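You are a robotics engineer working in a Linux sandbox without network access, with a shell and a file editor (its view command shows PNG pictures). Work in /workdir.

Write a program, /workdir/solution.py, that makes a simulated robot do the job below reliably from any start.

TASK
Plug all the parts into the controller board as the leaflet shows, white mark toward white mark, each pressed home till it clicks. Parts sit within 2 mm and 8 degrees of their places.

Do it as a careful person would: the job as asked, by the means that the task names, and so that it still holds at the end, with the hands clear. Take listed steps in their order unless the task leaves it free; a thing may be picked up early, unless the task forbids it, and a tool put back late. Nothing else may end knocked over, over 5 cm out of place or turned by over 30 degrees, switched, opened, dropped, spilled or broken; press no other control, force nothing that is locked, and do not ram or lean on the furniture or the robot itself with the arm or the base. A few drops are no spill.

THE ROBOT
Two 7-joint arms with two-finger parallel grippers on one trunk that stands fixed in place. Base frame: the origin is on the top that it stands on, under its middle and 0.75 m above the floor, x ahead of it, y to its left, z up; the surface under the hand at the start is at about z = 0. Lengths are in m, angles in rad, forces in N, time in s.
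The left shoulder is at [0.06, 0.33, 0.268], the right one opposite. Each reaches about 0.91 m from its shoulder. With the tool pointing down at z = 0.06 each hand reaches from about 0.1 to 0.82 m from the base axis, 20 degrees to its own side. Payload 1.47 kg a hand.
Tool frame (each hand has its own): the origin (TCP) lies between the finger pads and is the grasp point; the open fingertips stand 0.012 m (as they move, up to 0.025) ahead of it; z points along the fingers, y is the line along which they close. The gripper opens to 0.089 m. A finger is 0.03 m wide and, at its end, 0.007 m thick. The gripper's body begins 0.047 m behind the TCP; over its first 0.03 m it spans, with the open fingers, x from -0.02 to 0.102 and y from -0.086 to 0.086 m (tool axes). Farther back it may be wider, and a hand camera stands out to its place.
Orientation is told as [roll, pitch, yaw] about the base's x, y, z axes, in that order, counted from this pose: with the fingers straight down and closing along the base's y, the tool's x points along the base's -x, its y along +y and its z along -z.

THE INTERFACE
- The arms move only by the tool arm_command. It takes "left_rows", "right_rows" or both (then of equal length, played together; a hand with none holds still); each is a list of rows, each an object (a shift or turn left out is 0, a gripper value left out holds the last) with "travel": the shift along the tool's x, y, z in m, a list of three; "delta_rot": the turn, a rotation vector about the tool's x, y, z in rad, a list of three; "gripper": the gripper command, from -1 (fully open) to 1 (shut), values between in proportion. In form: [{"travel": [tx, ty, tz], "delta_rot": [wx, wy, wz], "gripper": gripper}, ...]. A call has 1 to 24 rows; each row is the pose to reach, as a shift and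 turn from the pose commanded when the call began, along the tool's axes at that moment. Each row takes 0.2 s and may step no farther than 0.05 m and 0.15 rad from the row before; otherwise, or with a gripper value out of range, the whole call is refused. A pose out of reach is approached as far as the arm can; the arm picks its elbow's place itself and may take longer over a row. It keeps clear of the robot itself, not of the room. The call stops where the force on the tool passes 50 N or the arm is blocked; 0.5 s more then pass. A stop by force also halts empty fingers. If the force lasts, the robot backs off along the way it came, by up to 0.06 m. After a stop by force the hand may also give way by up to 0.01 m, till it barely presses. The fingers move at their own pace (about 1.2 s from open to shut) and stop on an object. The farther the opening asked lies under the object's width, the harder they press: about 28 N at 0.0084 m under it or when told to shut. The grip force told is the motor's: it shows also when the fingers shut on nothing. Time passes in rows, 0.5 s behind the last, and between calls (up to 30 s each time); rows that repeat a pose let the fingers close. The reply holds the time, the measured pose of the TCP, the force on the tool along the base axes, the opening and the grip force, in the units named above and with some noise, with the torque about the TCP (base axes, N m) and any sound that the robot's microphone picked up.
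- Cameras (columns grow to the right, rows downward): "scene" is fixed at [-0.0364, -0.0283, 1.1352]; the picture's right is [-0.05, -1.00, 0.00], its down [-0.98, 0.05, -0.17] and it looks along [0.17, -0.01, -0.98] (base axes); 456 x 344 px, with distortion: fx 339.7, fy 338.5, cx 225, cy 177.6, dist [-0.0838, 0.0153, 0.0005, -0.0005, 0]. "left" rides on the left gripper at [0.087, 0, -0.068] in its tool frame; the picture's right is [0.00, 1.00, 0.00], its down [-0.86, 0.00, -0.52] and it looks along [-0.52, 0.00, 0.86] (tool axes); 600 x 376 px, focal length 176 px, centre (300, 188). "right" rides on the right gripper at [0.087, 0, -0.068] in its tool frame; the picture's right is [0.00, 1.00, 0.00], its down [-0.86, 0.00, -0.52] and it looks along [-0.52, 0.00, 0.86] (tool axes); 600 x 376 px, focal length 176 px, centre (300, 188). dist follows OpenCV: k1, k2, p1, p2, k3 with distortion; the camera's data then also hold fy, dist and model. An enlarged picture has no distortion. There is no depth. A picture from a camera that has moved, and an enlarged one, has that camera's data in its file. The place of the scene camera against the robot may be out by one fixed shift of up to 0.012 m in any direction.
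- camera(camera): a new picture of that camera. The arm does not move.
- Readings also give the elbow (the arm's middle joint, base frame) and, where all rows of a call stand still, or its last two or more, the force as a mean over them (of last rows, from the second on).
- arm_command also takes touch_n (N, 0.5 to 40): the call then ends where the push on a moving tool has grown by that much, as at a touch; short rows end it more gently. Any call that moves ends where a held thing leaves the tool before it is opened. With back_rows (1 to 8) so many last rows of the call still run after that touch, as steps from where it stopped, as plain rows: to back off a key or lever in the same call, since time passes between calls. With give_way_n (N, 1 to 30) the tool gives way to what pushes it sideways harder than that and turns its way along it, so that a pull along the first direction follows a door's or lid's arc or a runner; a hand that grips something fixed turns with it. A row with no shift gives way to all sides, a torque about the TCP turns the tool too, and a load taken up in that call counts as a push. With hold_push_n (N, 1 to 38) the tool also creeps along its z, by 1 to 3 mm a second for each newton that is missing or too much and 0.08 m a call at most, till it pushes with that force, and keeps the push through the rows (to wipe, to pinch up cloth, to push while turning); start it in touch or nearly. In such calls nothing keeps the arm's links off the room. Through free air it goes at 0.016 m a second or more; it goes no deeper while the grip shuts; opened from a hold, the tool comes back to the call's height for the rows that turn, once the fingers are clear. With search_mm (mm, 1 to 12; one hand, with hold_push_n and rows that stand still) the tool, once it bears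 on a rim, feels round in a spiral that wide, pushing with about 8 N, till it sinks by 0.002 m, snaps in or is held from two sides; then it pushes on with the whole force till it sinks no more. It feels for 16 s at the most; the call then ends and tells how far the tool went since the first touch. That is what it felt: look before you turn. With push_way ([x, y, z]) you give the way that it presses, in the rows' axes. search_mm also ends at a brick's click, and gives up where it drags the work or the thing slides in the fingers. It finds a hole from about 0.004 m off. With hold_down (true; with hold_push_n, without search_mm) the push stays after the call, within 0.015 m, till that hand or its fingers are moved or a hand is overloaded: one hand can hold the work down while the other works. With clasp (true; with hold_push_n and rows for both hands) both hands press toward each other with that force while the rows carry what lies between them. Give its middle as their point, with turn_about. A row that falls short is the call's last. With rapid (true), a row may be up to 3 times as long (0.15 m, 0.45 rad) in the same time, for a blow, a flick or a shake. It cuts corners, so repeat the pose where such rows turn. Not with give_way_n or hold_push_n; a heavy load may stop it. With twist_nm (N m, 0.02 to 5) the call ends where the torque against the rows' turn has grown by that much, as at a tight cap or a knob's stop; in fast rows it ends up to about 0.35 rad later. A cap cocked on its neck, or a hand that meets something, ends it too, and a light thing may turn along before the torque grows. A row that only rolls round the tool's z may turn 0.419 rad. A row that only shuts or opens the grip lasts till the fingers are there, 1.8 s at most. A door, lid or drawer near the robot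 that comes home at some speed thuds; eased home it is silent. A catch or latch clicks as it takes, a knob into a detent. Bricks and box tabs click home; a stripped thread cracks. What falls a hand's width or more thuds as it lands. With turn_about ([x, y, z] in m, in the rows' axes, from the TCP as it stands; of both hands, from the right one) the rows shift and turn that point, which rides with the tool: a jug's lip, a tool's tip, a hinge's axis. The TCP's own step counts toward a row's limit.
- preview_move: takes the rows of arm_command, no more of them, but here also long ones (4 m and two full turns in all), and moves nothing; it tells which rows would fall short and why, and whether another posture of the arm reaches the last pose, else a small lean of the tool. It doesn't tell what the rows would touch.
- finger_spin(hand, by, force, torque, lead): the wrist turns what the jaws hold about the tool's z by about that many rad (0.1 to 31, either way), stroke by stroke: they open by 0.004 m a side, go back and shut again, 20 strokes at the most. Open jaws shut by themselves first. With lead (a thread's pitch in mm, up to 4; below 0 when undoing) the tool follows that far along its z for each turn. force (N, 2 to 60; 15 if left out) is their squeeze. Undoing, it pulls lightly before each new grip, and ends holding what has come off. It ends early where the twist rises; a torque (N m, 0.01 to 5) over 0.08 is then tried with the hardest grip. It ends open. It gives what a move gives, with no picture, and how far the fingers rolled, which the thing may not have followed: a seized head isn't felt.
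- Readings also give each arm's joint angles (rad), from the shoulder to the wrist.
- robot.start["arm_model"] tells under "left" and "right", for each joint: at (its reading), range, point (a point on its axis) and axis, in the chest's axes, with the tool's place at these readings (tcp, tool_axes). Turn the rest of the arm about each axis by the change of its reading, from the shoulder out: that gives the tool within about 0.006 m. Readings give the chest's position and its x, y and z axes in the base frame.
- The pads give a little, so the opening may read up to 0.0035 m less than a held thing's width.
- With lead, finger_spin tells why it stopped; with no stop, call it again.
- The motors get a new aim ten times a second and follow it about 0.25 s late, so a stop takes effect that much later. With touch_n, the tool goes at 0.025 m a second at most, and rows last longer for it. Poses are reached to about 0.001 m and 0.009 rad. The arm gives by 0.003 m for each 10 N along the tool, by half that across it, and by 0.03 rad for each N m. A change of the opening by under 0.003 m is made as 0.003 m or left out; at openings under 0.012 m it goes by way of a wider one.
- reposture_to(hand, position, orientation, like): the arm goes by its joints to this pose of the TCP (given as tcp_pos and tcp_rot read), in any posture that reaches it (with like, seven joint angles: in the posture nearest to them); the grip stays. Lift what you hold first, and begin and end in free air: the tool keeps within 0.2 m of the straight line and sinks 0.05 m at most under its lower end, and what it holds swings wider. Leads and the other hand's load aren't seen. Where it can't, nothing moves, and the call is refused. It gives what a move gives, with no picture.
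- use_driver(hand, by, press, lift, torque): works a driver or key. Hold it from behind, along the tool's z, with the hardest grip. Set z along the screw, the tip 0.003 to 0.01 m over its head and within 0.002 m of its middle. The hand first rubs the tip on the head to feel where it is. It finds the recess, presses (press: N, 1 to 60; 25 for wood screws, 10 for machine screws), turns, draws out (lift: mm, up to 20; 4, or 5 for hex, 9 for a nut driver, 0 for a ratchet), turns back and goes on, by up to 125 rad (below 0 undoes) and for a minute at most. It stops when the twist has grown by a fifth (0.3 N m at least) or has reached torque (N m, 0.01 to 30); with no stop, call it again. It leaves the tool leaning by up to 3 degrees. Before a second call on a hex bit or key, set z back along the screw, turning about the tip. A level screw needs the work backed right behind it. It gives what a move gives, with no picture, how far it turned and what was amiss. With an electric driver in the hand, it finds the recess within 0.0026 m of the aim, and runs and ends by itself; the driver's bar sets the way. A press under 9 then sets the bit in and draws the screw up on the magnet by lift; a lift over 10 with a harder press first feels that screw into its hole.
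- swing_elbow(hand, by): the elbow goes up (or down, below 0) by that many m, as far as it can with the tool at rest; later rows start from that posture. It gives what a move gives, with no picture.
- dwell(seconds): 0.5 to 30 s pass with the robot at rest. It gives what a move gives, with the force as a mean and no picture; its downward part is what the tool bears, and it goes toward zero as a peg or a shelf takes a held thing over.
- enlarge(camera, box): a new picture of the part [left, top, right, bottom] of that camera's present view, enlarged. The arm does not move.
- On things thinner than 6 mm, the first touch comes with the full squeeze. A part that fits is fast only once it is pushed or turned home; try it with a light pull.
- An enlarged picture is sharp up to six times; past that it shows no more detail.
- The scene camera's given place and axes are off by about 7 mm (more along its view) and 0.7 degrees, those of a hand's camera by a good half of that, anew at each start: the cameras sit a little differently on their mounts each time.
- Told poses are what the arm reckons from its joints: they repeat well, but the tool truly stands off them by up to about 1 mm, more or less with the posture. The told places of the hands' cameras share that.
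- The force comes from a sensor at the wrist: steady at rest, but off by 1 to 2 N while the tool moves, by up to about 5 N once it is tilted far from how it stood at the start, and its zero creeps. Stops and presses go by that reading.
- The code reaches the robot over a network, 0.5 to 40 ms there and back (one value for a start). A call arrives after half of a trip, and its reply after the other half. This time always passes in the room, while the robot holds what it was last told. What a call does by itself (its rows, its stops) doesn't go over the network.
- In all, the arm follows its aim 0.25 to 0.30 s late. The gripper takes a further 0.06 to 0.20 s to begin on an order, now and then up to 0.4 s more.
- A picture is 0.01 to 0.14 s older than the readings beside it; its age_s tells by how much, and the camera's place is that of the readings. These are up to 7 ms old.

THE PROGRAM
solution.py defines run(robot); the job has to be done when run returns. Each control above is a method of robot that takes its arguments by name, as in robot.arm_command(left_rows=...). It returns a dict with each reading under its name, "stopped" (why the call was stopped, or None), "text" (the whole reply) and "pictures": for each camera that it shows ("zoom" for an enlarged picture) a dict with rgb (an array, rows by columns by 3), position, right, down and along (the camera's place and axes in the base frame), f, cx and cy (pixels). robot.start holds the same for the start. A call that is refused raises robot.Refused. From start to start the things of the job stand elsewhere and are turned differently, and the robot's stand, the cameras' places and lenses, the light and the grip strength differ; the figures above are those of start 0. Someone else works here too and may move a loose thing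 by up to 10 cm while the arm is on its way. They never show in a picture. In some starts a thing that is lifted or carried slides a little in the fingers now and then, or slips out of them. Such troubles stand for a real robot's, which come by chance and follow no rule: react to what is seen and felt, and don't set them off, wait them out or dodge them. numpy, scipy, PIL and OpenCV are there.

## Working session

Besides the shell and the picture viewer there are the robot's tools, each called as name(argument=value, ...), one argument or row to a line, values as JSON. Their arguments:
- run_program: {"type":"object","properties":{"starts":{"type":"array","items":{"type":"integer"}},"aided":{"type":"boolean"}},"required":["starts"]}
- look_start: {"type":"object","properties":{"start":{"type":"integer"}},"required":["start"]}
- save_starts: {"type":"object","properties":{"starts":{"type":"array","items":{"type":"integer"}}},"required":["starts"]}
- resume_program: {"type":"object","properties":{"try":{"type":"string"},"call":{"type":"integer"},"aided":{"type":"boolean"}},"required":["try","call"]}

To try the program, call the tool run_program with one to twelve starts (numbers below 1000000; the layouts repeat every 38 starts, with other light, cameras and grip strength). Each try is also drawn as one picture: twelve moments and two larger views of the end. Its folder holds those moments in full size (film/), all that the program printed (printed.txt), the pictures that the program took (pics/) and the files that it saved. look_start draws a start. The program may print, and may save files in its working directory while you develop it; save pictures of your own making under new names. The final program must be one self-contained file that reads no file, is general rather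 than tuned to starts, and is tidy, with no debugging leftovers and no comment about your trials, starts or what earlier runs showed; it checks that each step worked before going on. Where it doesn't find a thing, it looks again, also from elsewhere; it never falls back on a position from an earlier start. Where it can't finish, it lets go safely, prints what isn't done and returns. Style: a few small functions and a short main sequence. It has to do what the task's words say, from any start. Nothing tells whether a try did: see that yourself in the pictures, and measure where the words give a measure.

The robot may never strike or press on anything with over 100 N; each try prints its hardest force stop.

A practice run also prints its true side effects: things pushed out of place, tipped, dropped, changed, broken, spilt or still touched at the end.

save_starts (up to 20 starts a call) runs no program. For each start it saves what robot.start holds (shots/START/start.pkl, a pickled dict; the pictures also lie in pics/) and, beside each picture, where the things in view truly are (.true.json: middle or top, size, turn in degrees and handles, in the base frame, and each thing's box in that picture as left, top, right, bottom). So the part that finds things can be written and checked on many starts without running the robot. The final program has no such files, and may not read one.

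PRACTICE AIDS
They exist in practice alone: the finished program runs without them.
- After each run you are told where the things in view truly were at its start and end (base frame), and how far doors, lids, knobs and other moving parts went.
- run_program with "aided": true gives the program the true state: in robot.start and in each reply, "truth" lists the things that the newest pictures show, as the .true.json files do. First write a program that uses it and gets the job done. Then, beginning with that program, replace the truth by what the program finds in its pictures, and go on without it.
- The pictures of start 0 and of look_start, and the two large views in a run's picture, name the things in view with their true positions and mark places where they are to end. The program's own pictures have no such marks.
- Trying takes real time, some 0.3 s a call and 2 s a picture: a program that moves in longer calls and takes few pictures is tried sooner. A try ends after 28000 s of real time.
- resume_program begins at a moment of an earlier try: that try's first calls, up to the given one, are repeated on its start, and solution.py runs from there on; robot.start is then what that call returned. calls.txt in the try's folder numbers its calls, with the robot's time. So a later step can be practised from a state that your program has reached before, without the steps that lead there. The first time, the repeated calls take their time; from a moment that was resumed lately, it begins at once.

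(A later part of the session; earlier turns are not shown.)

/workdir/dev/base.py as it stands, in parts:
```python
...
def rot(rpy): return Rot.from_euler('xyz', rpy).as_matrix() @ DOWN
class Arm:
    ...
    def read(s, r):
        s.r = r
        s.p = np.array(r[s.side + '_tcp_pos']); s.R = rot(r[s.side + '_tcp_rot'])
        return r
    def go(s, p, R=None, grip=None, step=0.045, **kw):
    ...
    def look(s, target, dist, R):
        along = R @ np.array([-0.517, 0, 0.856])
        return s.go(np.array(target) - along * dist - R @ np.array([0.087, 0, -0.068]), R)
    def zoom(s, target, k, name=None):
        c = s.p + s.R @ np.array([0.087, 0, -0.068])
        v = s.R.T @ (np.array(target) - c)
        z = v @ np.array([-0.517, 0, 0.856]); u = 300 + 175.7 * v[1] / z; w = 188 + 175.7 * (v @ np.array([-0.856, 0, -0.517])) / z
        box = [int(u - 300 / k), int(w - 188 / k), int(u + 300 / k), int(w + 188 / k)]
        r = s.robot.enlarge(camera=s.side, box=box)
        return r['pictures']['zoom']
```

View /tmp/a.png

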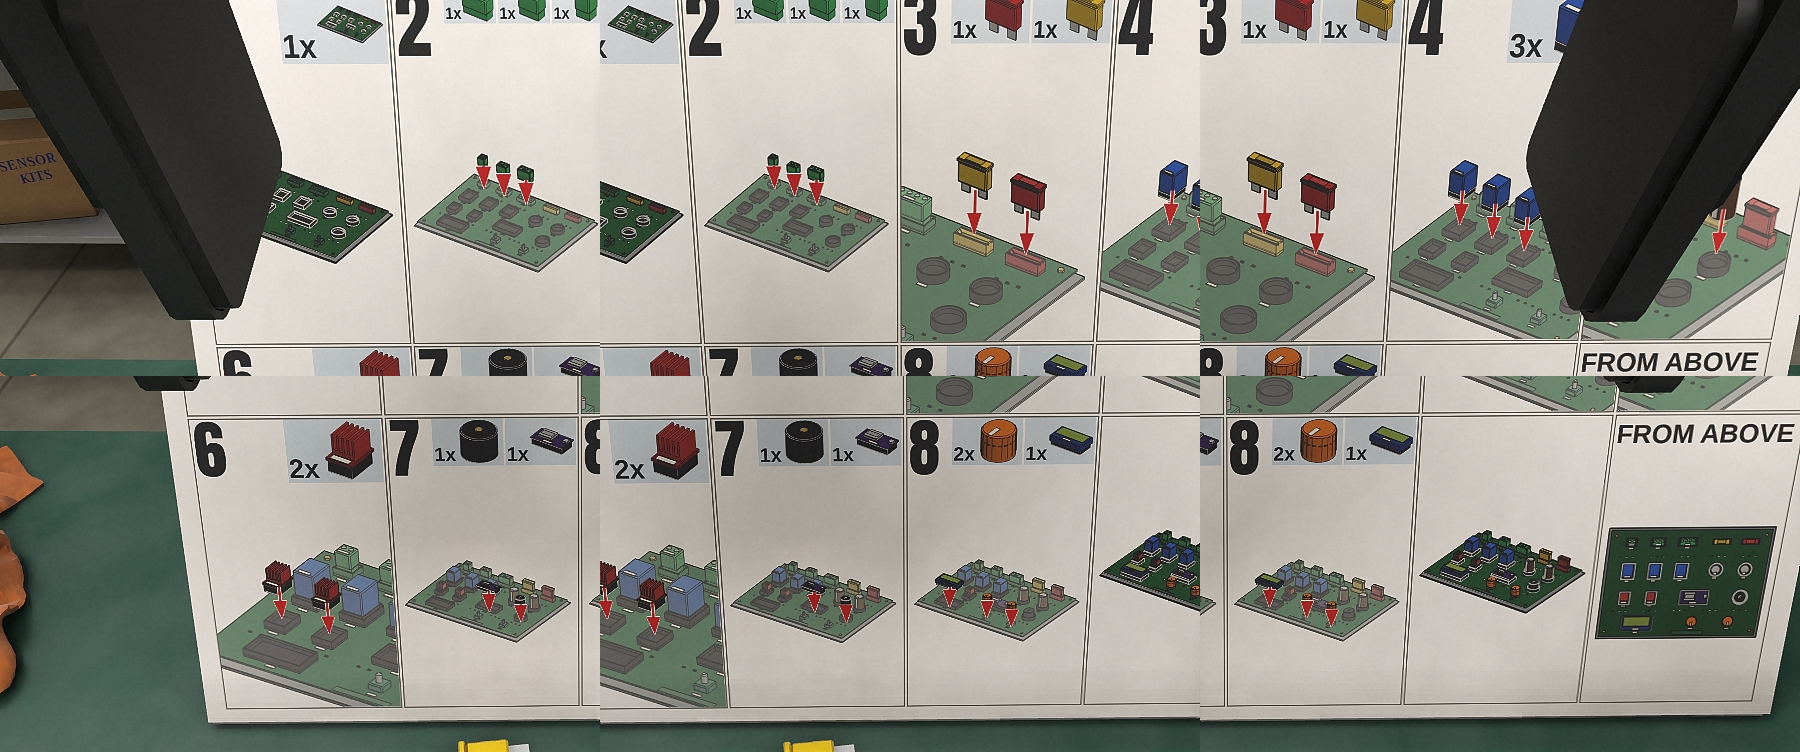

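View /tmp/b.png

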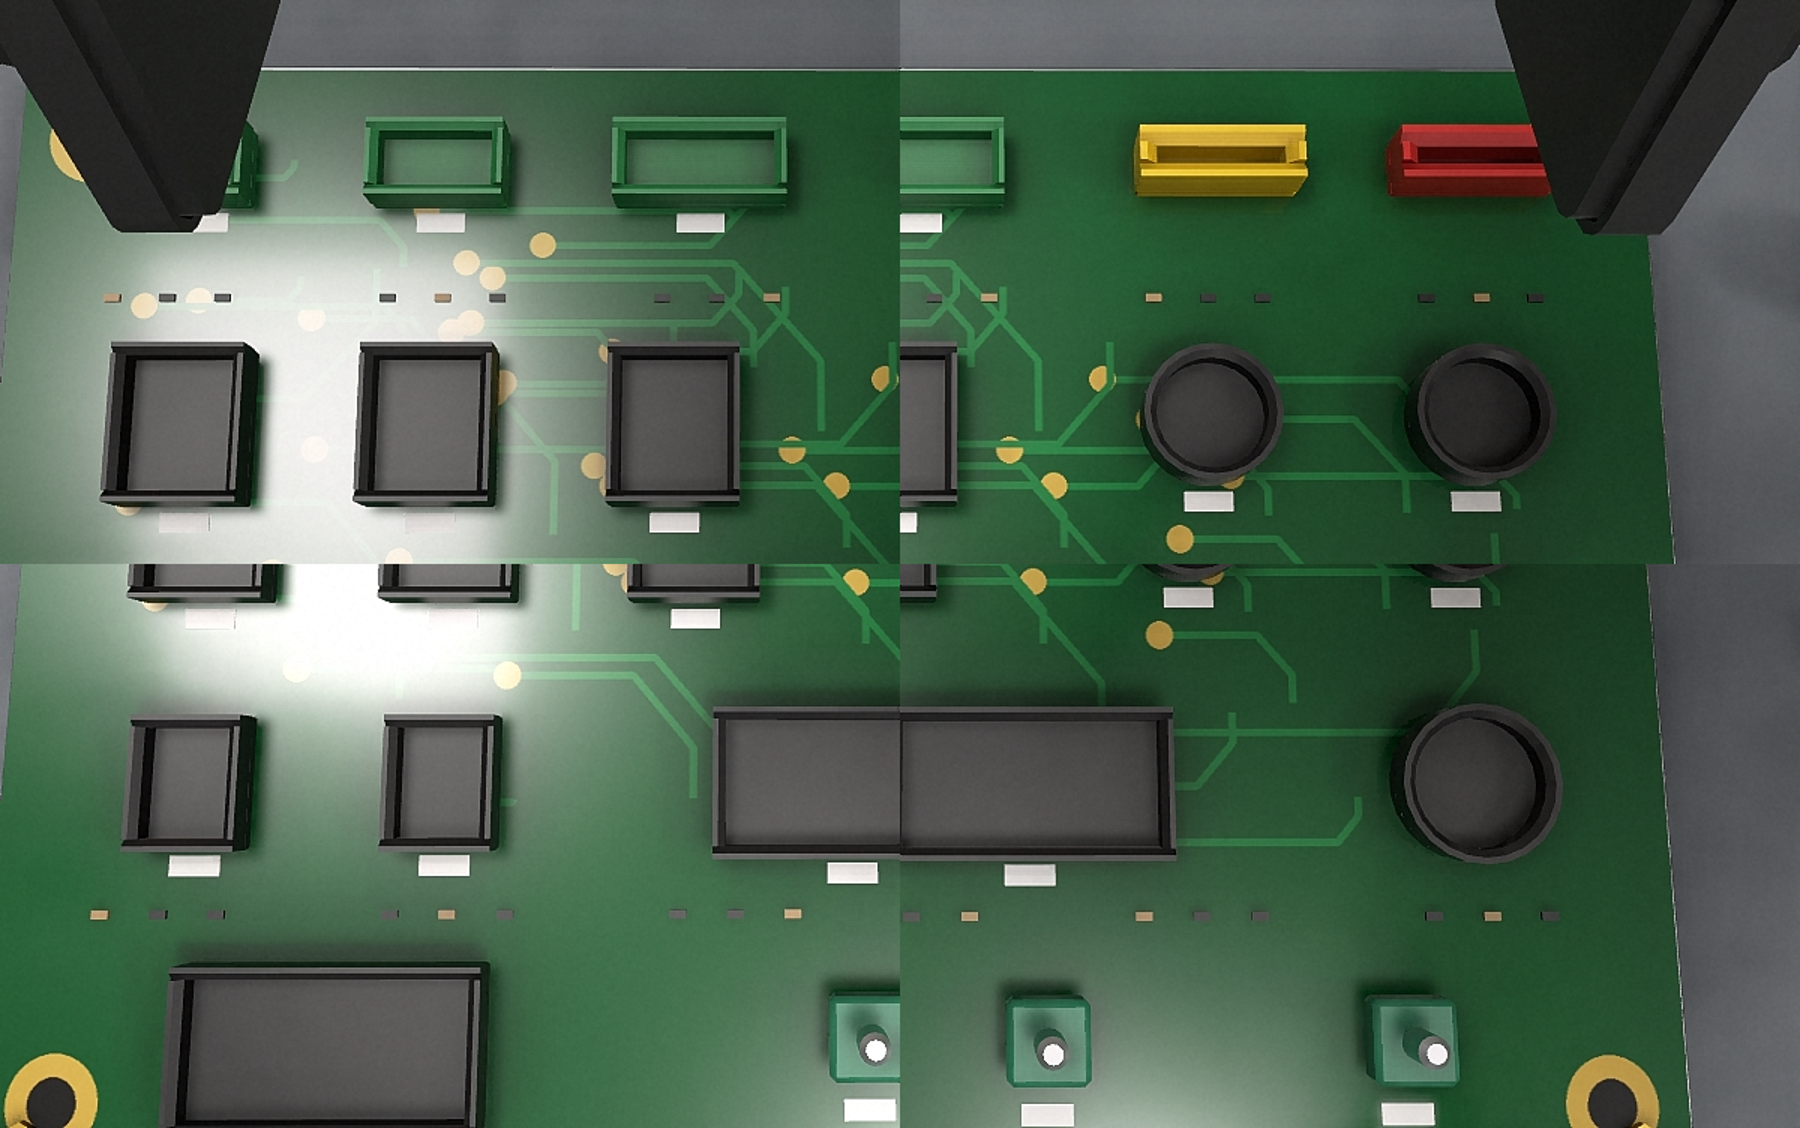

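```bash
cd /workdir; cat > dev/e2.py <<'E'
def run(robot):
    L, R = Arm(robot, 'left'), Arm(robot, 'right')
    t0=time.time()
    out=[]
    P={'relay':(L,(0.282,0.244,0.016)),'relay2':(L,(0.393,0.216,0.016)),'plug3':(L,(0.252,0.394,0.013)),'driver':(L,(0.357,0.281,0.013)),'display':(L,(0.224,0.242,0.014)),
       'cap':(R,(0.386,-0.195,0.016)),'cap2':(R,(0.304,-0.344,0.016)),'plug4':(R,(0.3,-0.238,0.013)),'buzzer':(R,(0.372,-0.305,0.015)),'knob':(R,(0.227,-0.252,0.014)),'fuse':(R,(0.203,-0.413,0.009)),'proc':(R,(0.061,-0.145,0.008))}
    L.go([0.35,0.35,0.3])
    for name,(A,p) in P.items():
        sg = 1 if A is L else -1
        if name=='cap': L.go([0.35,0.35,0.3],rot([0,0,0]))
        for k,(pitch,yaw) in enumerate([(0.54,0),(-0.2,-0.8*sg),(-0.2,0.8*sg),(-0.2,2.0*sg),(-0.2,3.0*sg),(0,1.5*sg)]):
            if k<5:
                r=A.look(p,0.20,rot([0,pitch,yaw]))
                if r['stopped']: print(name,k,r['stopped'])
                robot.dwell(seconds=0.5)
                try: z=A.zoom(p,6); out.append((name,k,z,A.r))
                except Exception as e: print(name,k,e)
            else: A.look(p,0.25,rot([0,pitch,yaw]))
        print(name,time.time()-t0,A.r['time_s'])
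    pickle.dump(out,open('out.pkl','wb'))
E
cat dev/base.py dev/e2.py > solution.py
```

```text
(no output)
```

run_program(
  starts=[0],
)

```text
start 0: the program ran to its end; ended at 231 s after 194 calls; force stops 0; side effects: none; picture: runs/005_start0/film.png
truly, at the start (base frame, m): plug-in relay middle [0.393, 0.216, 0.016], turned 5.0 degrees; plug-in relay middle [0.282, 0.244, 0.016], turned 30.0 degrees; plug-in relay middle [0.439, -0.232, 0.016], turned 134.0 degrees; smoothing capacitor middle [0.386, -0.195, 0.016], turned 159.0 degrees; smoothing capacitor middle [0.304, -0.344, 0.016], turned -68.0 degrees; two-way terminal plug middle [0.489, 0.408, 0.008], turned 18.0 degrees; three-way terminal plug middle [0.252, 0.394, 0.013], turned 35.0 degrees; four-way terminal plug middle [0.3, -0.238, 0.013], turned -154.0 degrees; yellow plug-in fuse middle [0.496, -0.115, 0.005], turned -171.0 degrees; red plug-in fuse middle [0.203, -0.413, 0.009], turned -24.0 degrees; motor driver module middle [0.297, 0.514, 0.008], turned -144.0 degrees; motor driver module middle [0.357, 0.281, 0.013], turned -129.0 degrees; processor module middle [0.061, -0.145, 0.008], turned -83.0 degrees; plug-in buzzer middle [0.372, -0.305, 0.015], turned 76.0 degrees; display module middle [0.224, 0.242, 0.014], turned -117.0 degrees; orange pointer knob middle [0.227, -0.252, 0.014], turned -179.0 degrees
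truly, at the end (base frame, m): plug-in relay middle [0.393, 0.216, 0.016], turned 5.0 degrees; plug-in relay middle [0.282, 0.244, 0.016], turned 30.0 degrees; plug-in relay middle [0.439, -0.232, 0.016], turned 134.0 degrees; smoothing capacitor middle [0.386, -0.195, 0.016], turned 159.0 degrees; smoothing capacitor middle [0.304, -0.344, 0.016], turned -68.0 degrees; two-way terminal plug middle [0.489, 0.408, 0.008], turned 18.0 degrees; three-way terminal plug middle [0.252, 0.394, 0.013], turned 35.0 degrees; four-way terminal plug middle [0.3, -0.238, 0.013], turned -154.0 degrees; yellow plug-in fuse middle [0.496, -0.115, 0.005], turned -171.0 degrees; red plug-in fuse middle [0.203, -0.413, 0.009], turned -24.0 degrees; motor driver module middle [0.297, 0.514, 0.008], turned -144.0 degrees; motor driver module middle [0.357, 0.281, 0.013], turned -129.0 degrees; processor module middle [0.061, -0.145, 0.008], turned -83.0 degrees; plug-in buzzer middle [0.372, -0.305, 0.015], turned 76.0 degrees; display module middle [0.224, 0.242, 0.014], turned -117.0 degrees; orange pointer knob middle [0.227, -0.252, 0.014], turned -179.0 degrees
relay 26.88908886909485 24.1
relay2 50.805169105529785 44.7
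plug3 73.47392106056213 64.4
driver 96.51143908500671 85.0
display 119.36328268051147 105.5
cap 146.86803770065308 127.7
cap2 170.0568332672119 148.0
plug4 193.7113573551178 168.8
buzzer 216.8628544807434 189.3
knob 240.61951518058777 207.2
fuse 259.58178091049194 220.9
proc 0 686 is not a number from 0 to 600
proc 1 686 is not a number from 0 to 600
proc 2 686 is not a number from 0 to 600
proc 3 686 is not a number from 0 to 600
proc 4 686 is not a number from 0 to 600
proc 270.4840478897095 230.6
```

```bash
cd /workdir; cat > dev/mont.py <<'E'
import pickle,sys,numpy as np
from PIL import Image
out=pickle.load(open(sys.argv[1],'rb'))
names=sys.argv[2].split(',')
o=Image.new('RGB',(376*5,376*len(names)))
for n,k,z,r in out:
    if n in names: o.paste(Image.fromarray(z['rgb']).rotate(180).crop((112,0,488,376)),(376*k,376*names.index(n)))
o.save(sys.argv[3])
E
python3 dev/mont.py runs/005_start0/out.pkl relay,relay2,plug3,plug4 /tmp/a.png; python3 dev/mont.py runs/005_start0/out.pkl driver,cap,cap2,fuse /tmp/b.png;  python3 dev/mont.py runs/005_start0/out.pkl display,buzzer,knob /tmp/c.png
python3 -c "
import pickle
for n,k,z,r in pickle.load(open('runs/005_start0/out.pkl','rb')):
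    if n in ('fuse','knob','plug3'):
        s='left' if n=='plug3' else 'right'
        print(n,k,r[s+'_tcp_pos'],r[s+'_tcp_rot'],r[s+'_joint angles'],r['stopped'], [l for l in r['text'].split('\n') if ':' not in l or 'allow' in l])
"
```

```text
plug3 0 [0.2903, 0.393, 0.1094] [-0.01, 0.541, 0.0] [1.36, -1.159, -1.395, 2.461, -0.833, 1.78, -2.464] None ["left joints allow a turn about the tool's z of: [1.047, -6.283]"]
plug3 1 [0.2454, 0.4121, 0.1104] [-0.056, 0.007, -0.572] [0.878, -2.026, -1.134, 2.894, -1.196, 2.121, -3.063] None ["left joints allow a turn about the tool's z of: [0.0, -6.283]"]
plug3 2 [0.2346, 0.3864, 0.1108] [0.019, -0.096, 0.194] [0.536, -1.777, -0.993, 3.115, -1.075, 1.73, -2.447] None ["left joints allow a turn about the tool's z of: [0.698, -5.76]"]
plug3 3 [0.2673, 0.3608, 0.111] [0.005, -0.197, 2.002] [0.782, -0.993, -0.812, 2.943, -0.829, 1.312, -0.483] None ["left joints allow a turn about the tool's z of: [2.967, -4.712]"]
plug3 4 [0.2886, 0.3898, 0.111] [0.002, -0.199, 2.998] [0.668, -0.737, -0.894, 2.794, -0.635, 1.18, 0.182] None ["left joints allow a turn about the tool's z of: [3.665, -4.363]"]
knob 0 [0.265, -0.2521, 0.1116] [0.002, 0.545, 0.0] [1.799, -1.651, -1.351, 2.51, -0.902, 1.941, -1.817] None ["right joints allow a turn about the tool's z of: [5.934, -1.396]"]
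knob 1 [0.2194, -0.2711, 0.1121] [0.053, -0.004, 0.59] [1.258, -1.817, -1.044, 3.054, -1.021, 1.827, -2.539] None ["right joints allow a turn about the tool's z of: [0.0, -0.524]"]
knob 2 [0.2195, -0.2711, 0.1121] [0.054, -0.001, 0.588] [1.26, -1.817, -1.045, 3.053, -1.021, 1.827, -2.539] None ["right joints allow a turn about the tool's z of: [0.0, -0.524]"]
knob 3 [0.2195, -0.2711, 0.1121] [0.054, -0.001, 0.588] [1.26, -1.817, -1.045, 3.053, -1.021, 1.827, -2.539] None ["right joints allow a turn about the tool's z of: [0.0, -0.524]"]
knob 4 [0.2305, -0.2631, 0.1134] [0.099, -0.049, 1.25] [1.475, -2.019, -1.131, 2.957, -1.112, 2.037, -3.06] None ["right joints allow a turn about the tool's z of: [6.283, 0.0]"]
fuse 0 [0.2422, -0.413, 0.1048] [0.009, 0.545, 0.002] [1.258, -1.6, -1.321, 2.557, -0.974, 2.128, -2.309] None ["right joints allow a turn about the tool's z of: [6.283, -0.873]"]
fuse 1 [0.2039, -0.4271, 0.1074] [0.073, 0.094, 0.496] [0.738, -2.021, -1.112, 2.93, -1.124, 2.194, -3.065] None ["right joints allow a turn about the tool's z of: [6.283, 0.0]"]
fuse 2 [0.1921, -0.4097, 0.1073] [-0.012, -0.023, -0.089] [0.333, -1.95, -1.0, 3.133, -1.026, 1.937, -2.735] None ["right joints allow a turn about the tool's z of: [0.0, -0.349]"]
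fuse 3 [0.1921, -0.4098, 0.1073] [-0.012, -0.023, -0.087] [0.335, -1.948, -1.002, 3.131, -1.026, 1.937, -2.737] None ["right joints allow a turn about the tool's z of: [0.0, -0.349]"]
fuse 4 [0.1921, -0.4098, 0.1073] [-0.012, -0.023, -0.087] [0.335, -1.948, -1.002, 3.131, -1.026, 1.937, -2.737] None ["right joints allow a turn about the tool's z of: [0.0, -0.349]"]
```

View /tmp/a.png

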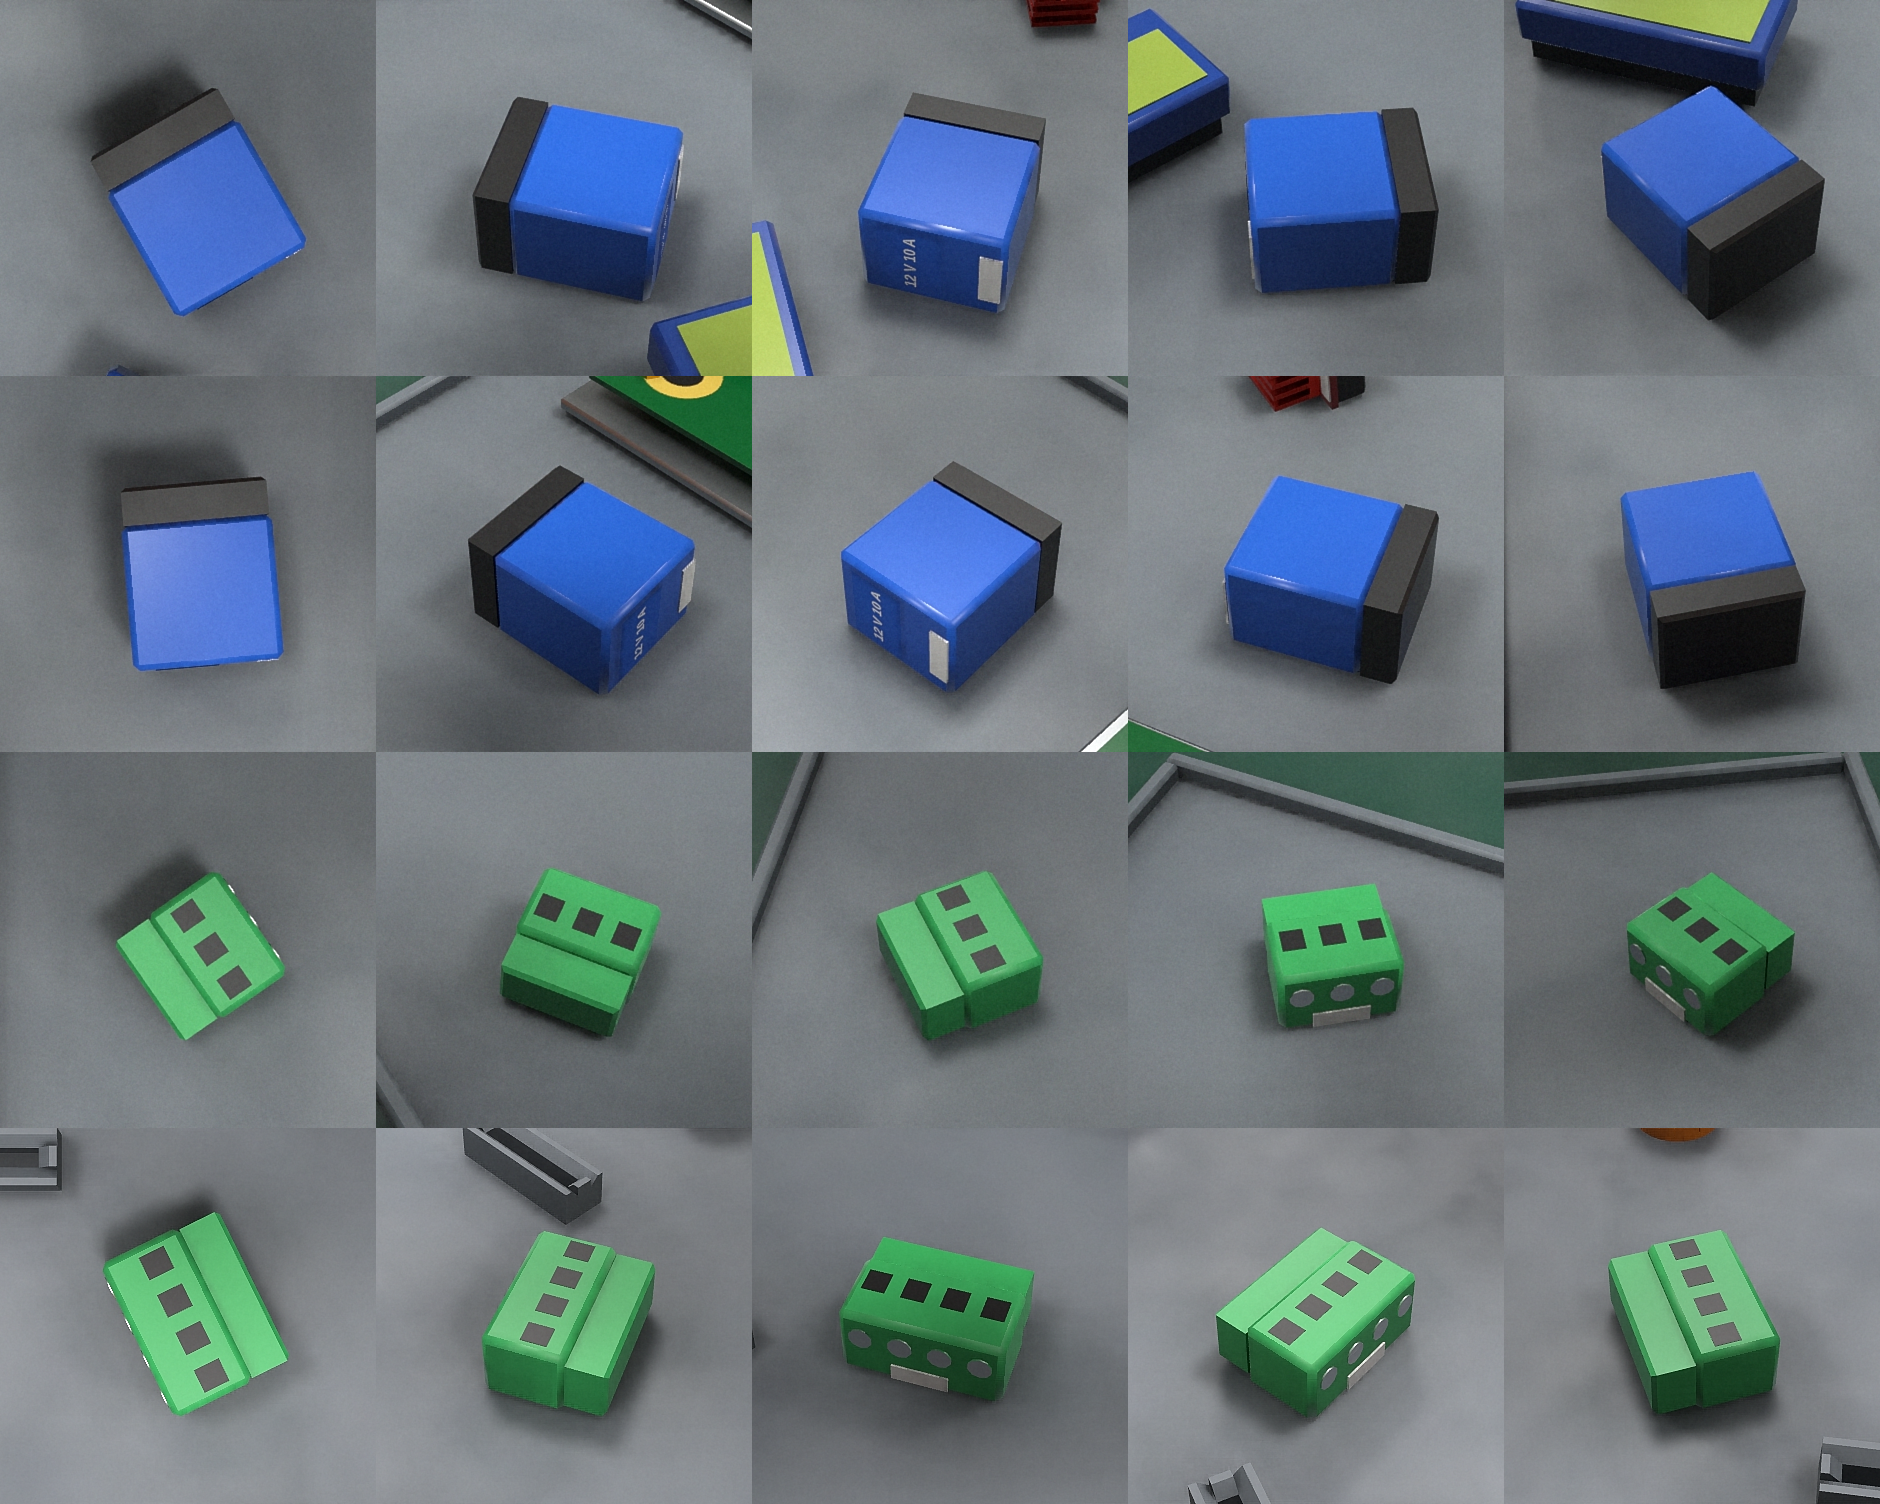

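View /tmp/b.png

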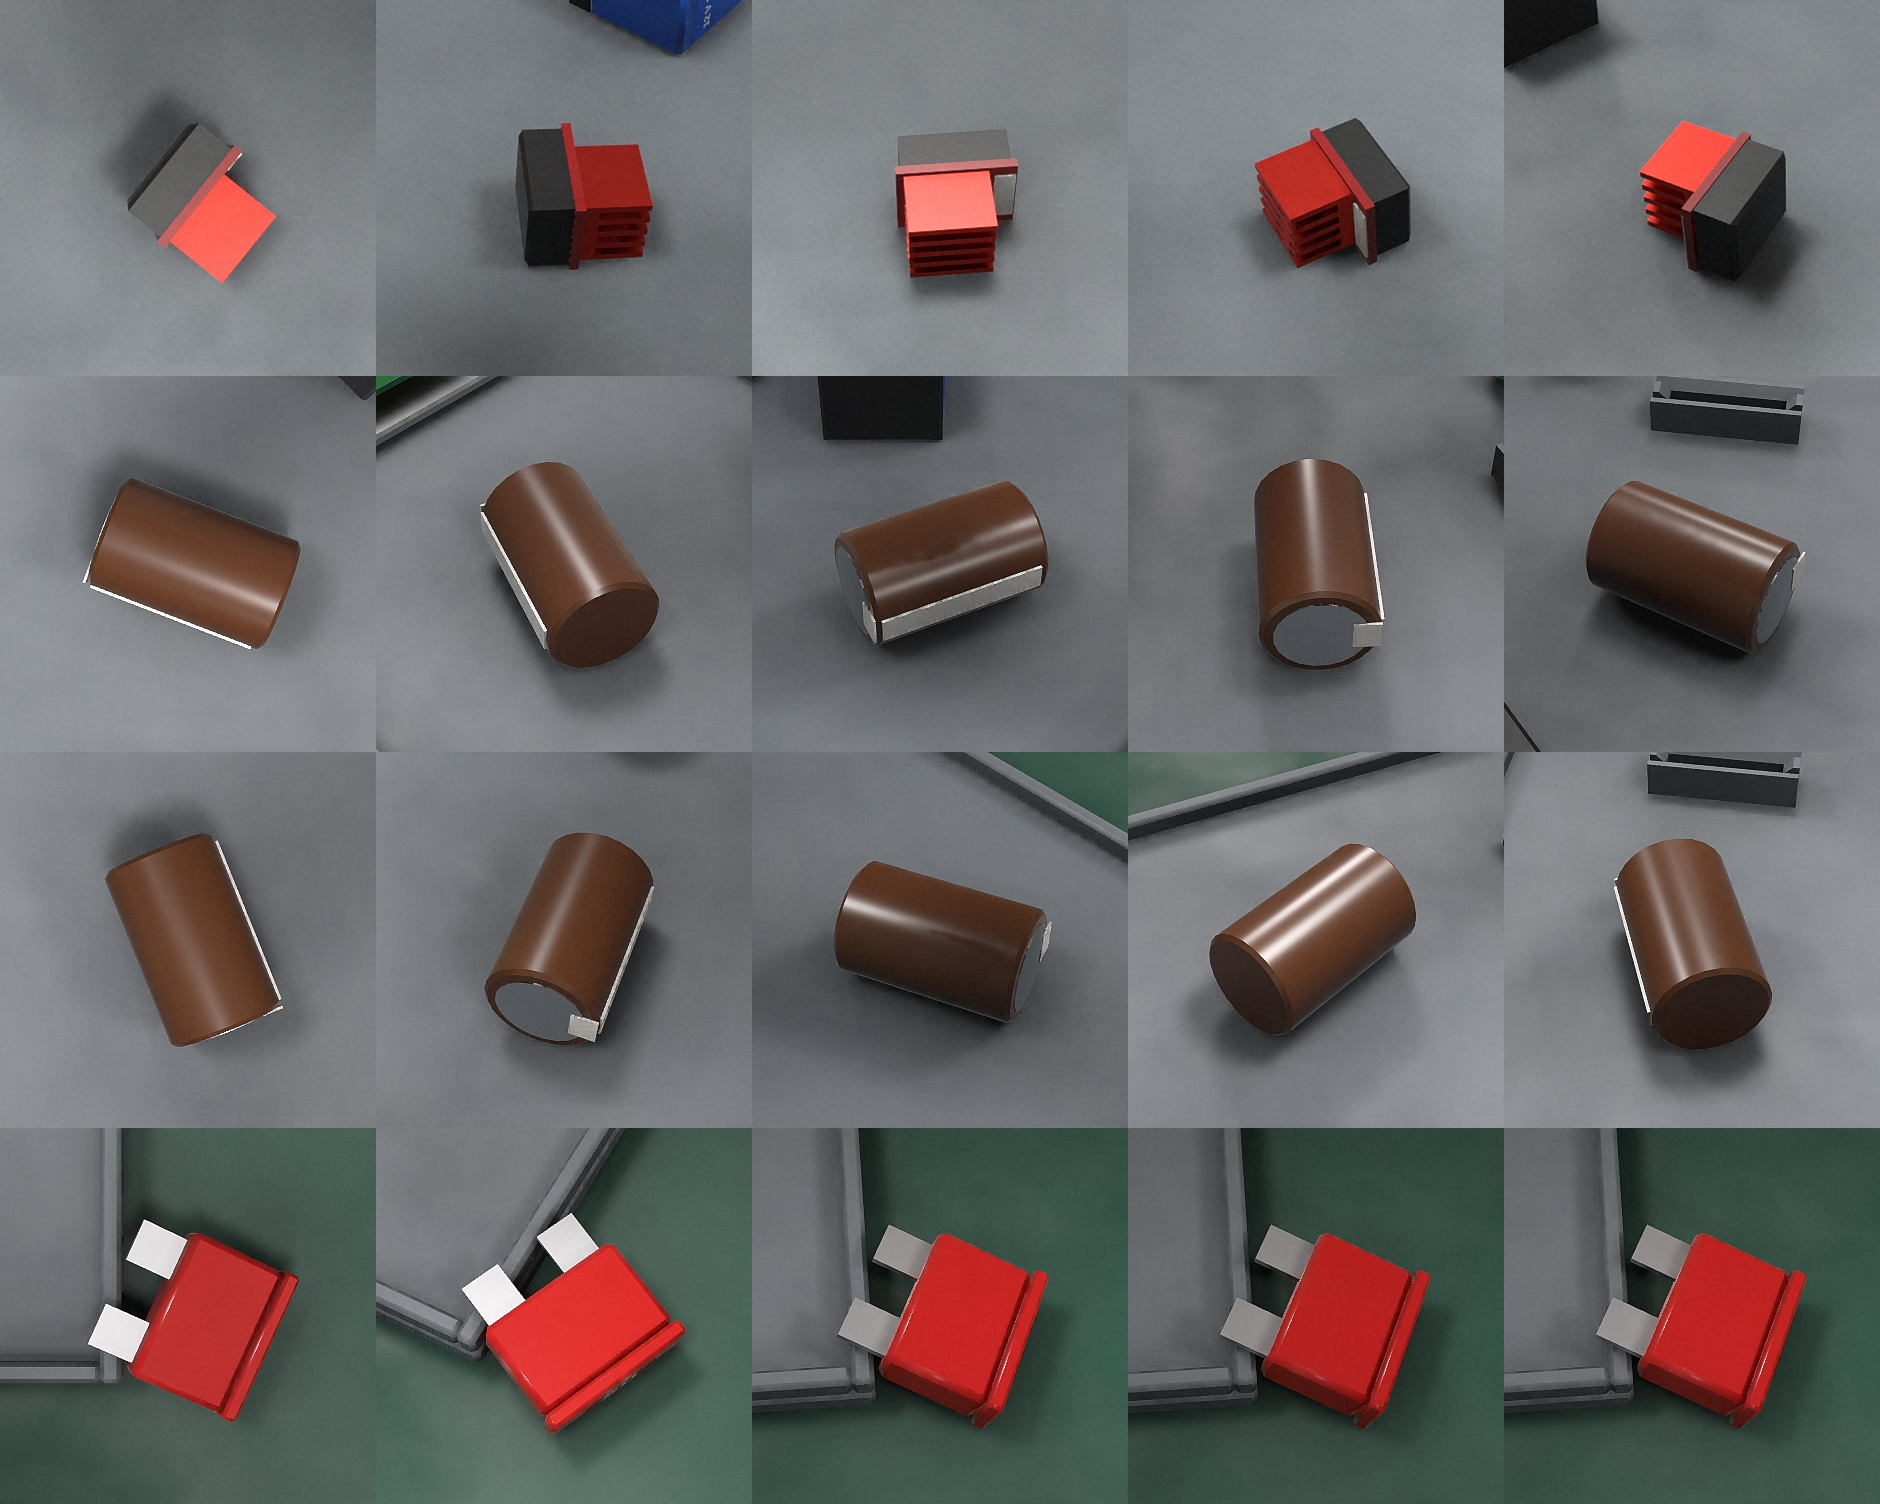

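View /tmp/c.png

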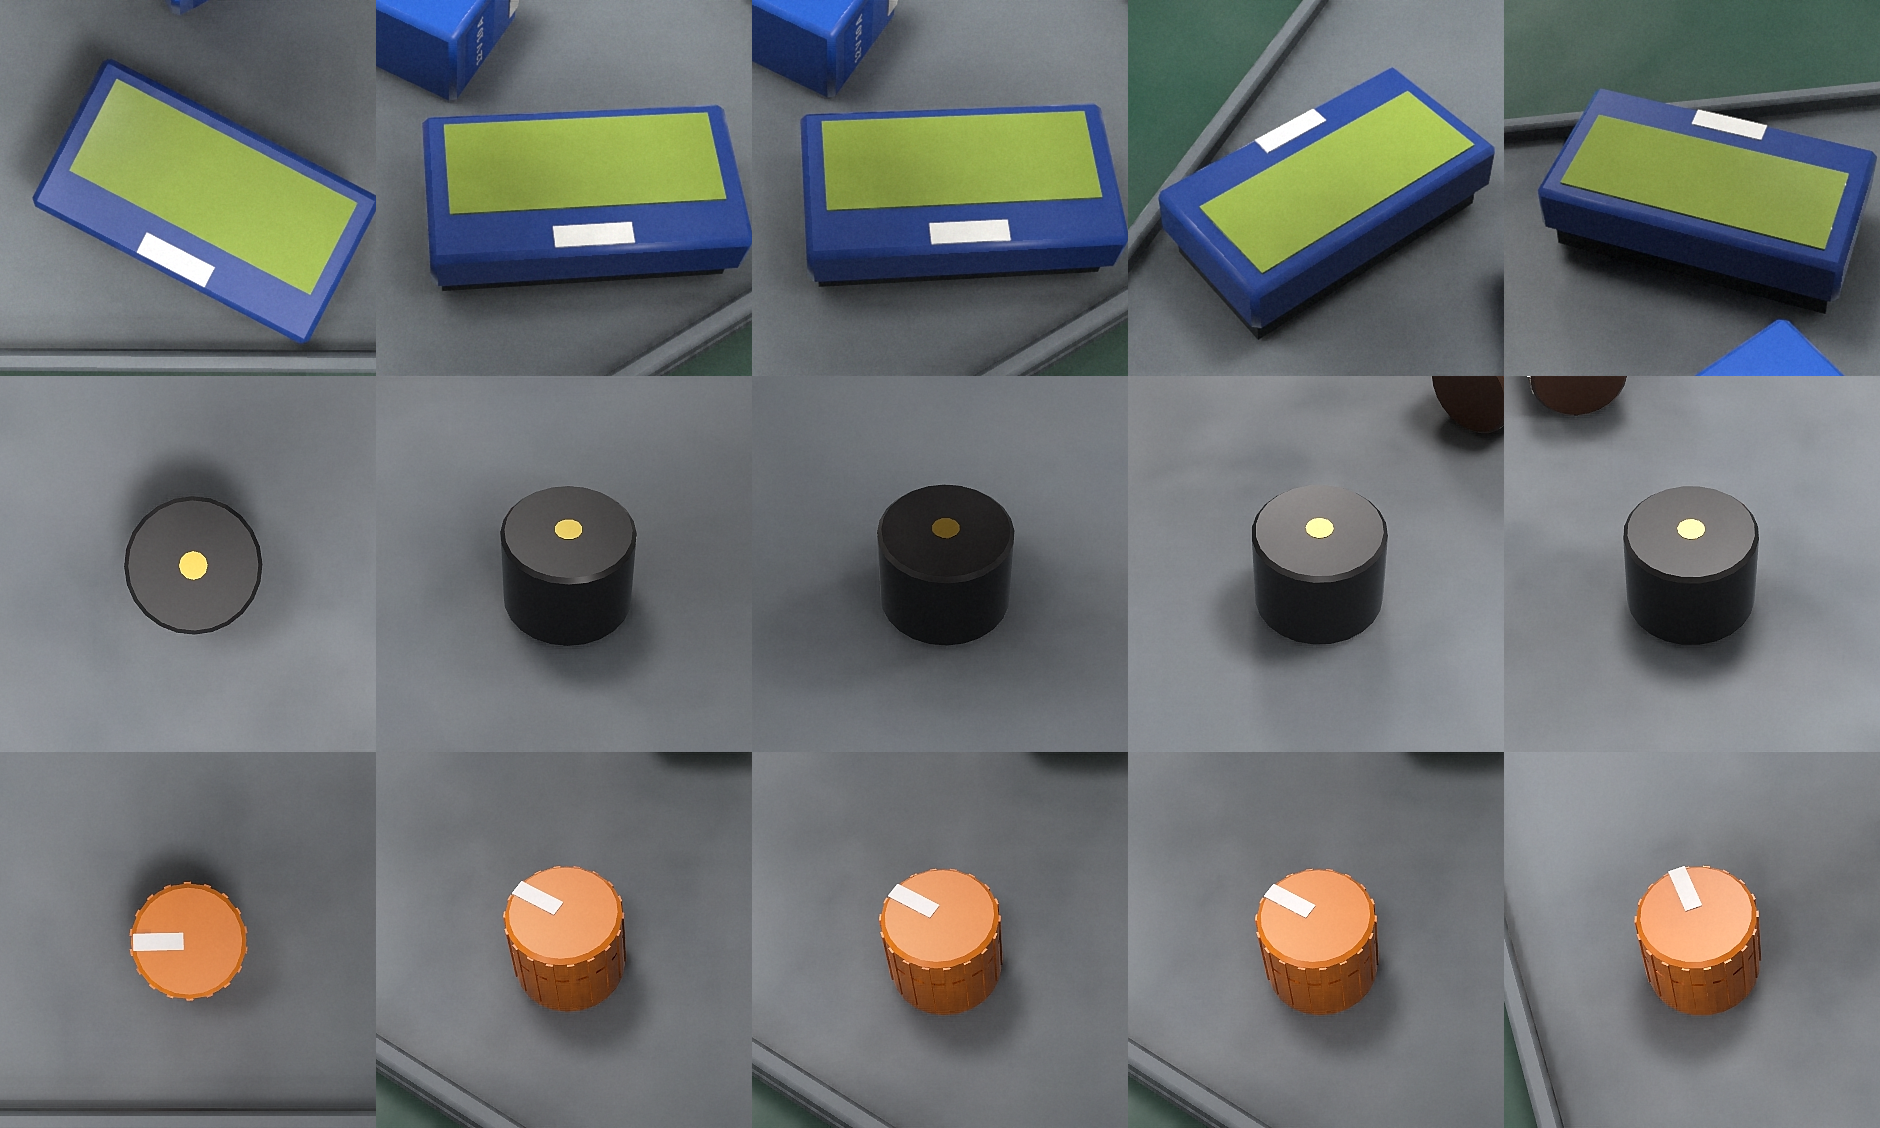

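```bash
cd /workdir; cat > dev/e3.py <<'E'
def short(r,s):
    return (r.get('time_s'),r.get(s+'_tcp_pos'),r.get(s+'_tcp_rot'),r.get(s+'_joint angles'),r.get(s+'_force'),r.get(s+'_grip_width'),r['stopped'])
def run(robot):
    L, R = Arm(robot, 'left'), Arm(robot, 'right')
    out=[]
    t=time.time(); r=robot.preview_move(right_rows=[dict(travel=[0.3,0.1,0.3])]); print(r,time.time()-t)
    t=time.time(); r=robot.preview_move(right_rows=[dict(travel=[0.0,0.1,0.2]),dict(travel=[0.0,0.1,0.2],delta_rot=[0,0,-2.5])]); print(r,time.time()-t)
    t=time.time(); r=robot.preview_move(right_rows=[dict(travel=[0.0,0.1,0.2])]); print(r,time.time()-t)
    def rp(A,p,rpy,**k):
        t=time.time()
        try:
            r=A.read(robot.reposture_to(hand=A.side,position=list(p),orientation=list(rpy),**k)); print('rp',p,rpy,short(r,A.side),round(time.time()-t,1))
            return r
        except robot.Refused as e: print('refused',p,rpy,e,time.time()-t)
    r=rp(L,[0.35,0.4,0.3],[0,0,0]); print(r['text'][:300])
    for A,B in ((R,L),(L,R)):
        sg = 1 if A is L else -1
        for k,(pitch,yaw,d) in enumerate([(0.5,0,0.3),(0.0,0,0.25),(0.3,sg*1.57,0.3),(0.3,sg*2.8,0.3),(0.3,-sg*0.9,0.3),(0,sg*1.57,0.2)]):
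            Rm=rot([0,pitch,yaw]); along = Rm @ np.array([-0.517, 0, 0.856])
            p=np.array([0.33,0.01,0.016]) - along * d - Rm @ np.array([0.087, 0, -0.068])
            if rp(A,p.round(4),[0,pitch,yaw]):
                robot.dwell(seconds=1.0)
                for dx in (-0.05,0.05):
                    for dy in (-0.075,0.075):
                        try: out.append((A.side,k,A.zoom([0.33+dx,0.01+dy,0.016],3.2),A.read(robot.dwell(seconds=0.5))))
                        except Exception as e: print(e)
        rp(A,[0.35,sg*0.4,0.3],[0,0,0])
    pickle.dump(out,open('out.pkl','wb'))
    # fingertip reach on the tray
    R.go([0.27,-0.2,0.08],rot([0,0,0]),grip=1)
    for g in (1,0.6,0.3,0,-0.5):
        R.go(R.p,grip=g); R.read(robot.dwell(seconds=1))
        R.go([0.27,-0.19,0.04],rot([0,0,1.57 if g<0 else 0]) if 0 else None)
        r=R.go([0.27,-0.19,0.015],step=0.004,touch_n=3); print(g,short(r,'right'))
        print(short(robot.dwell(seconds=0.5),'right'))
        R.go([0.27,-0.19,0.06])
        if g==0: break
    print(r['text'])
E
cat dev/base.py dev/e3.py > solution.py
```

```text
(no output)
```

run_program(
  starts=[0],
)

```text
start 0: the program ran to its end; ended at 136 s after 151 calls; force stops 0; side effects: none; picture: runs/006_start0/film.png
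truly, at the start (base frame, m): plug-in relay middle [0.393, 0.216, 0.016], turned 5.0 degrees; plug-in relay middle [0.282, 0.244, 0.016], turned 30.0 degrees; plug-in relay middle [0.439, -0.232, 0.016], turned 134.0 degrees; smoothing capacitor middle [0.386, -0.195, 0.016], turned 159.0 degrees; smoothing capacitor middle [0.304, -0.344, 0.016], turned -68.0 degrees; two-way terminal plug middle [0.489, 0.408, 0.008], turned 18.0 degrees; three-way terminal plug middle [0.252, 0.394, 0.013], turned 35.0 degrees; four-way terminal plug middle [0.3, -0.238, 0.013], turned -154.0 degrees; yellow plug-in fuse middle [0.496, -0.115, 0.005], turned -171.0 degrees; red plug-in fuse middle [0.203, -0.413, 0.009], turned -24.0 degrees; motor driver module middle [0.297, 0.514, 0.008], turned -144.0 degrees; motor driver module middle [0.357, 0.281, 0.013], turned -129.0 degrees; processor module middle [0.061, -0.145, 0.008], turned -83.0 degrees; plug-in buzzer middle [0.372, -0.305, 0.015], turned 76.0 degrees; display module middle [0.224, 0.242, 0.014], turned -117.0 degrees; orange pointer knob middle [0.227, -0.252, 0.014], turned -179.0 degrees
truly, at the end (base frame, m): plug-in relay middle [0.393, 0.216, 0.016], turned 5.0 degrees; plug-in relay middle [0.282, 0.244, 0.016], turned 30.0 degrees; plug-in relay middle [0.439, -0.232, 0.016], turned 134.0 degrees; smoothing capacitor middle [0.386, -0.195, 0.016], turned 159.0 degrees; smoothing capacitor middle [0.304, -0.344, 0.016], turned -68.0 degrees; two-way terminal plug middle [0.489, 0.408, 0.008], turned 18.0 degrees; three-way terminal plug middle [0.252, 0.394, 0.013], turned 35.0 degrees; four-way terminal plug middle [0.3, -0.238, 0.013], turned -154.0 degrees; yellow plug-in fuse middle [0.496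, -0.115, 0.005], turned -171.0 degrees; red plug-in fuse middle [0.203, -0.413, 0.009], turned -24.0 degrees; motor driver module middle [0.297, 0.514, 0.008], turned -144.0 degrees; motor driver module middle [0.357, 0.281, 0.013], turned -129.0 degrees; processor module middle [0.061, -0.145, 0.008], turned -83.0 degrees; plug-in buzzer middle [0.372, -0.305, 0.015], turned 76.0 degrees; display module middle [0.224, 0.242, 0.014], turned -117.0 degrees; orange pointer knob middle [0.227, -0.252, 0.014], turned -179.0 degrees
 [-0.005, 0.298, -0.904], [-0.937, -0.73, 1.485, 1.937, 0.59, 1.609, 2.576], [-0.1, 0.5, -0.1], 0.0887, None) 3.5
rp [ 0.33   -0.0064  0.1192] [0, 0, 1.57] (99.7, [0.33, -0.0068, 0.1187], [0.004, 0.004, 1.567], [0.565, 0.037, 0.328, 2.344, -0.01, 0.763, -0.672], [-0.1, 0.1, 0.2], 0.0887, None) 4.9
rp [0.35, 0.4, 0.3] [0, 0, 0] (108.9, [0.35, 0.4002, 0.2999], [0.0, -0.003, -0.002], [-1.876, -1.396, 0.77, 2.279, 0.862, 2.009, 1.888], [-0.2, 0.2, -0.2], 0.0887, None) 4.0
1 (116.0, [0.2696, -0.1981, 0.0745], [0.002, 0.002, -0.002], [-0.349, -0.874, 1.1, 2.93, 0.965, 0.984, 3.021], [-0.3, 0.0, 0.1], 0.0, None)
(117.1, [0.2697, -0.1982, 0.0746], [0.002, 0.0, -0.002], [-0.349, -0.874, 1.1, 2.93, 0.965, 0.984, 3.021], [-0.4, 0.1, 0.0], 0.0, None)
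0.6 (122.0, [0.2697, -0.1982, 0.0745], [0.002, 0.0, -0.002], [-0.349, -0.874, 1.1, 2.93, 0.965, 0.984, 3.021], [-0.3, 0.3, 0.0], 0.018, None)
(123.0, [0.2697, -0.1982, 0.0745], [0.002, 0.0, -0.002], [-0.349, -0.874, 1.1, 2.93, 0.965, 0.984, 3.021], [-0.6, 0.3, 0.0], 0.018, None)
0.3 (127.8, [0.2697, -0.1982, 0.0745], [0.002, 0.0, -0.002], [-0.349, -0.874, 1.1, 2.93, 0.965, 0.984, 3.019], [-0.5, 0.2, 0.2], 0.0308, None)
(128.8, [0.2697, -0.1981, 0.0745], [0.002, 0.0, -0.002], [-0.349, -0.874, 1.1, 2.93, 0.965, 0.984, 3.019], [-0.4, -0.1, 0.2], 0.0308, None)
0 (133.7, [0.2697, -0.1982, 0.0744], [0.002, 0.0, -0.002], [-0.349, -0.874, 1.1, 2.93, 0.965, 0.984, 3.021], [-0.2, 0.0, 0.0], 0.0448, None)
(134.7, [0.2697, -0.1982, 0.0744], [0.002, 0.0, -0.002], [-0.349, -0.874, 1.1, 2.93, 0.965, 0.984, 3.021], [-0.4, 0.0, 0.0], 0.0448, None)
time_s: 133.7
left_tcp_pos: [0.3499, 0.4, 0.3001]
left_tcp_rot: [-0.002, -0.003, -0.004]
left_force: [0.0, 0.3, 0.1]
left_ft_torque: [-0.04, 0.01, 0.01]
left_grip_width: 0.0887
left_grip_force: 0.0
left_joint angles: [-1.874, -1.396, 0.77, 2.281, 0.86, 2.007, 1.887]
left_elbow: [0.1791, 0.072, 0.3561]
right_tcp_pos: [0.2697, -0.1982, 0.0744]
right_tcp_rot: [0.002, 0.0, -0.002]
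right_force: [-0.2, 0.0, 0.0]
right_ft_torque: [0.01, -0.03, 0.0]
right_grip_width: 0.0448
right_grip_force: 0.0
right_joint angles: [-0.349, -0.874, 1.1, 2.93, 0.965, 0.984, 3.021]
right_elbow: [-0.1208, -0.2141, 0.4742]
right hand out of reach, approached as far as the arm can: row 1 (row 1: the arm would meet the robot's body; short by 0.004 m and 0.0 rad)
right joints allow a turn about the tool's z of: [0.0, -6.283]
chest position: [-0.0, -0.0001, 0.268]
chest axes: [[1.0, 0.0, 0.0], [0.0, 1.0, 0.0], [0.0, 0.0, 1.0]]
```

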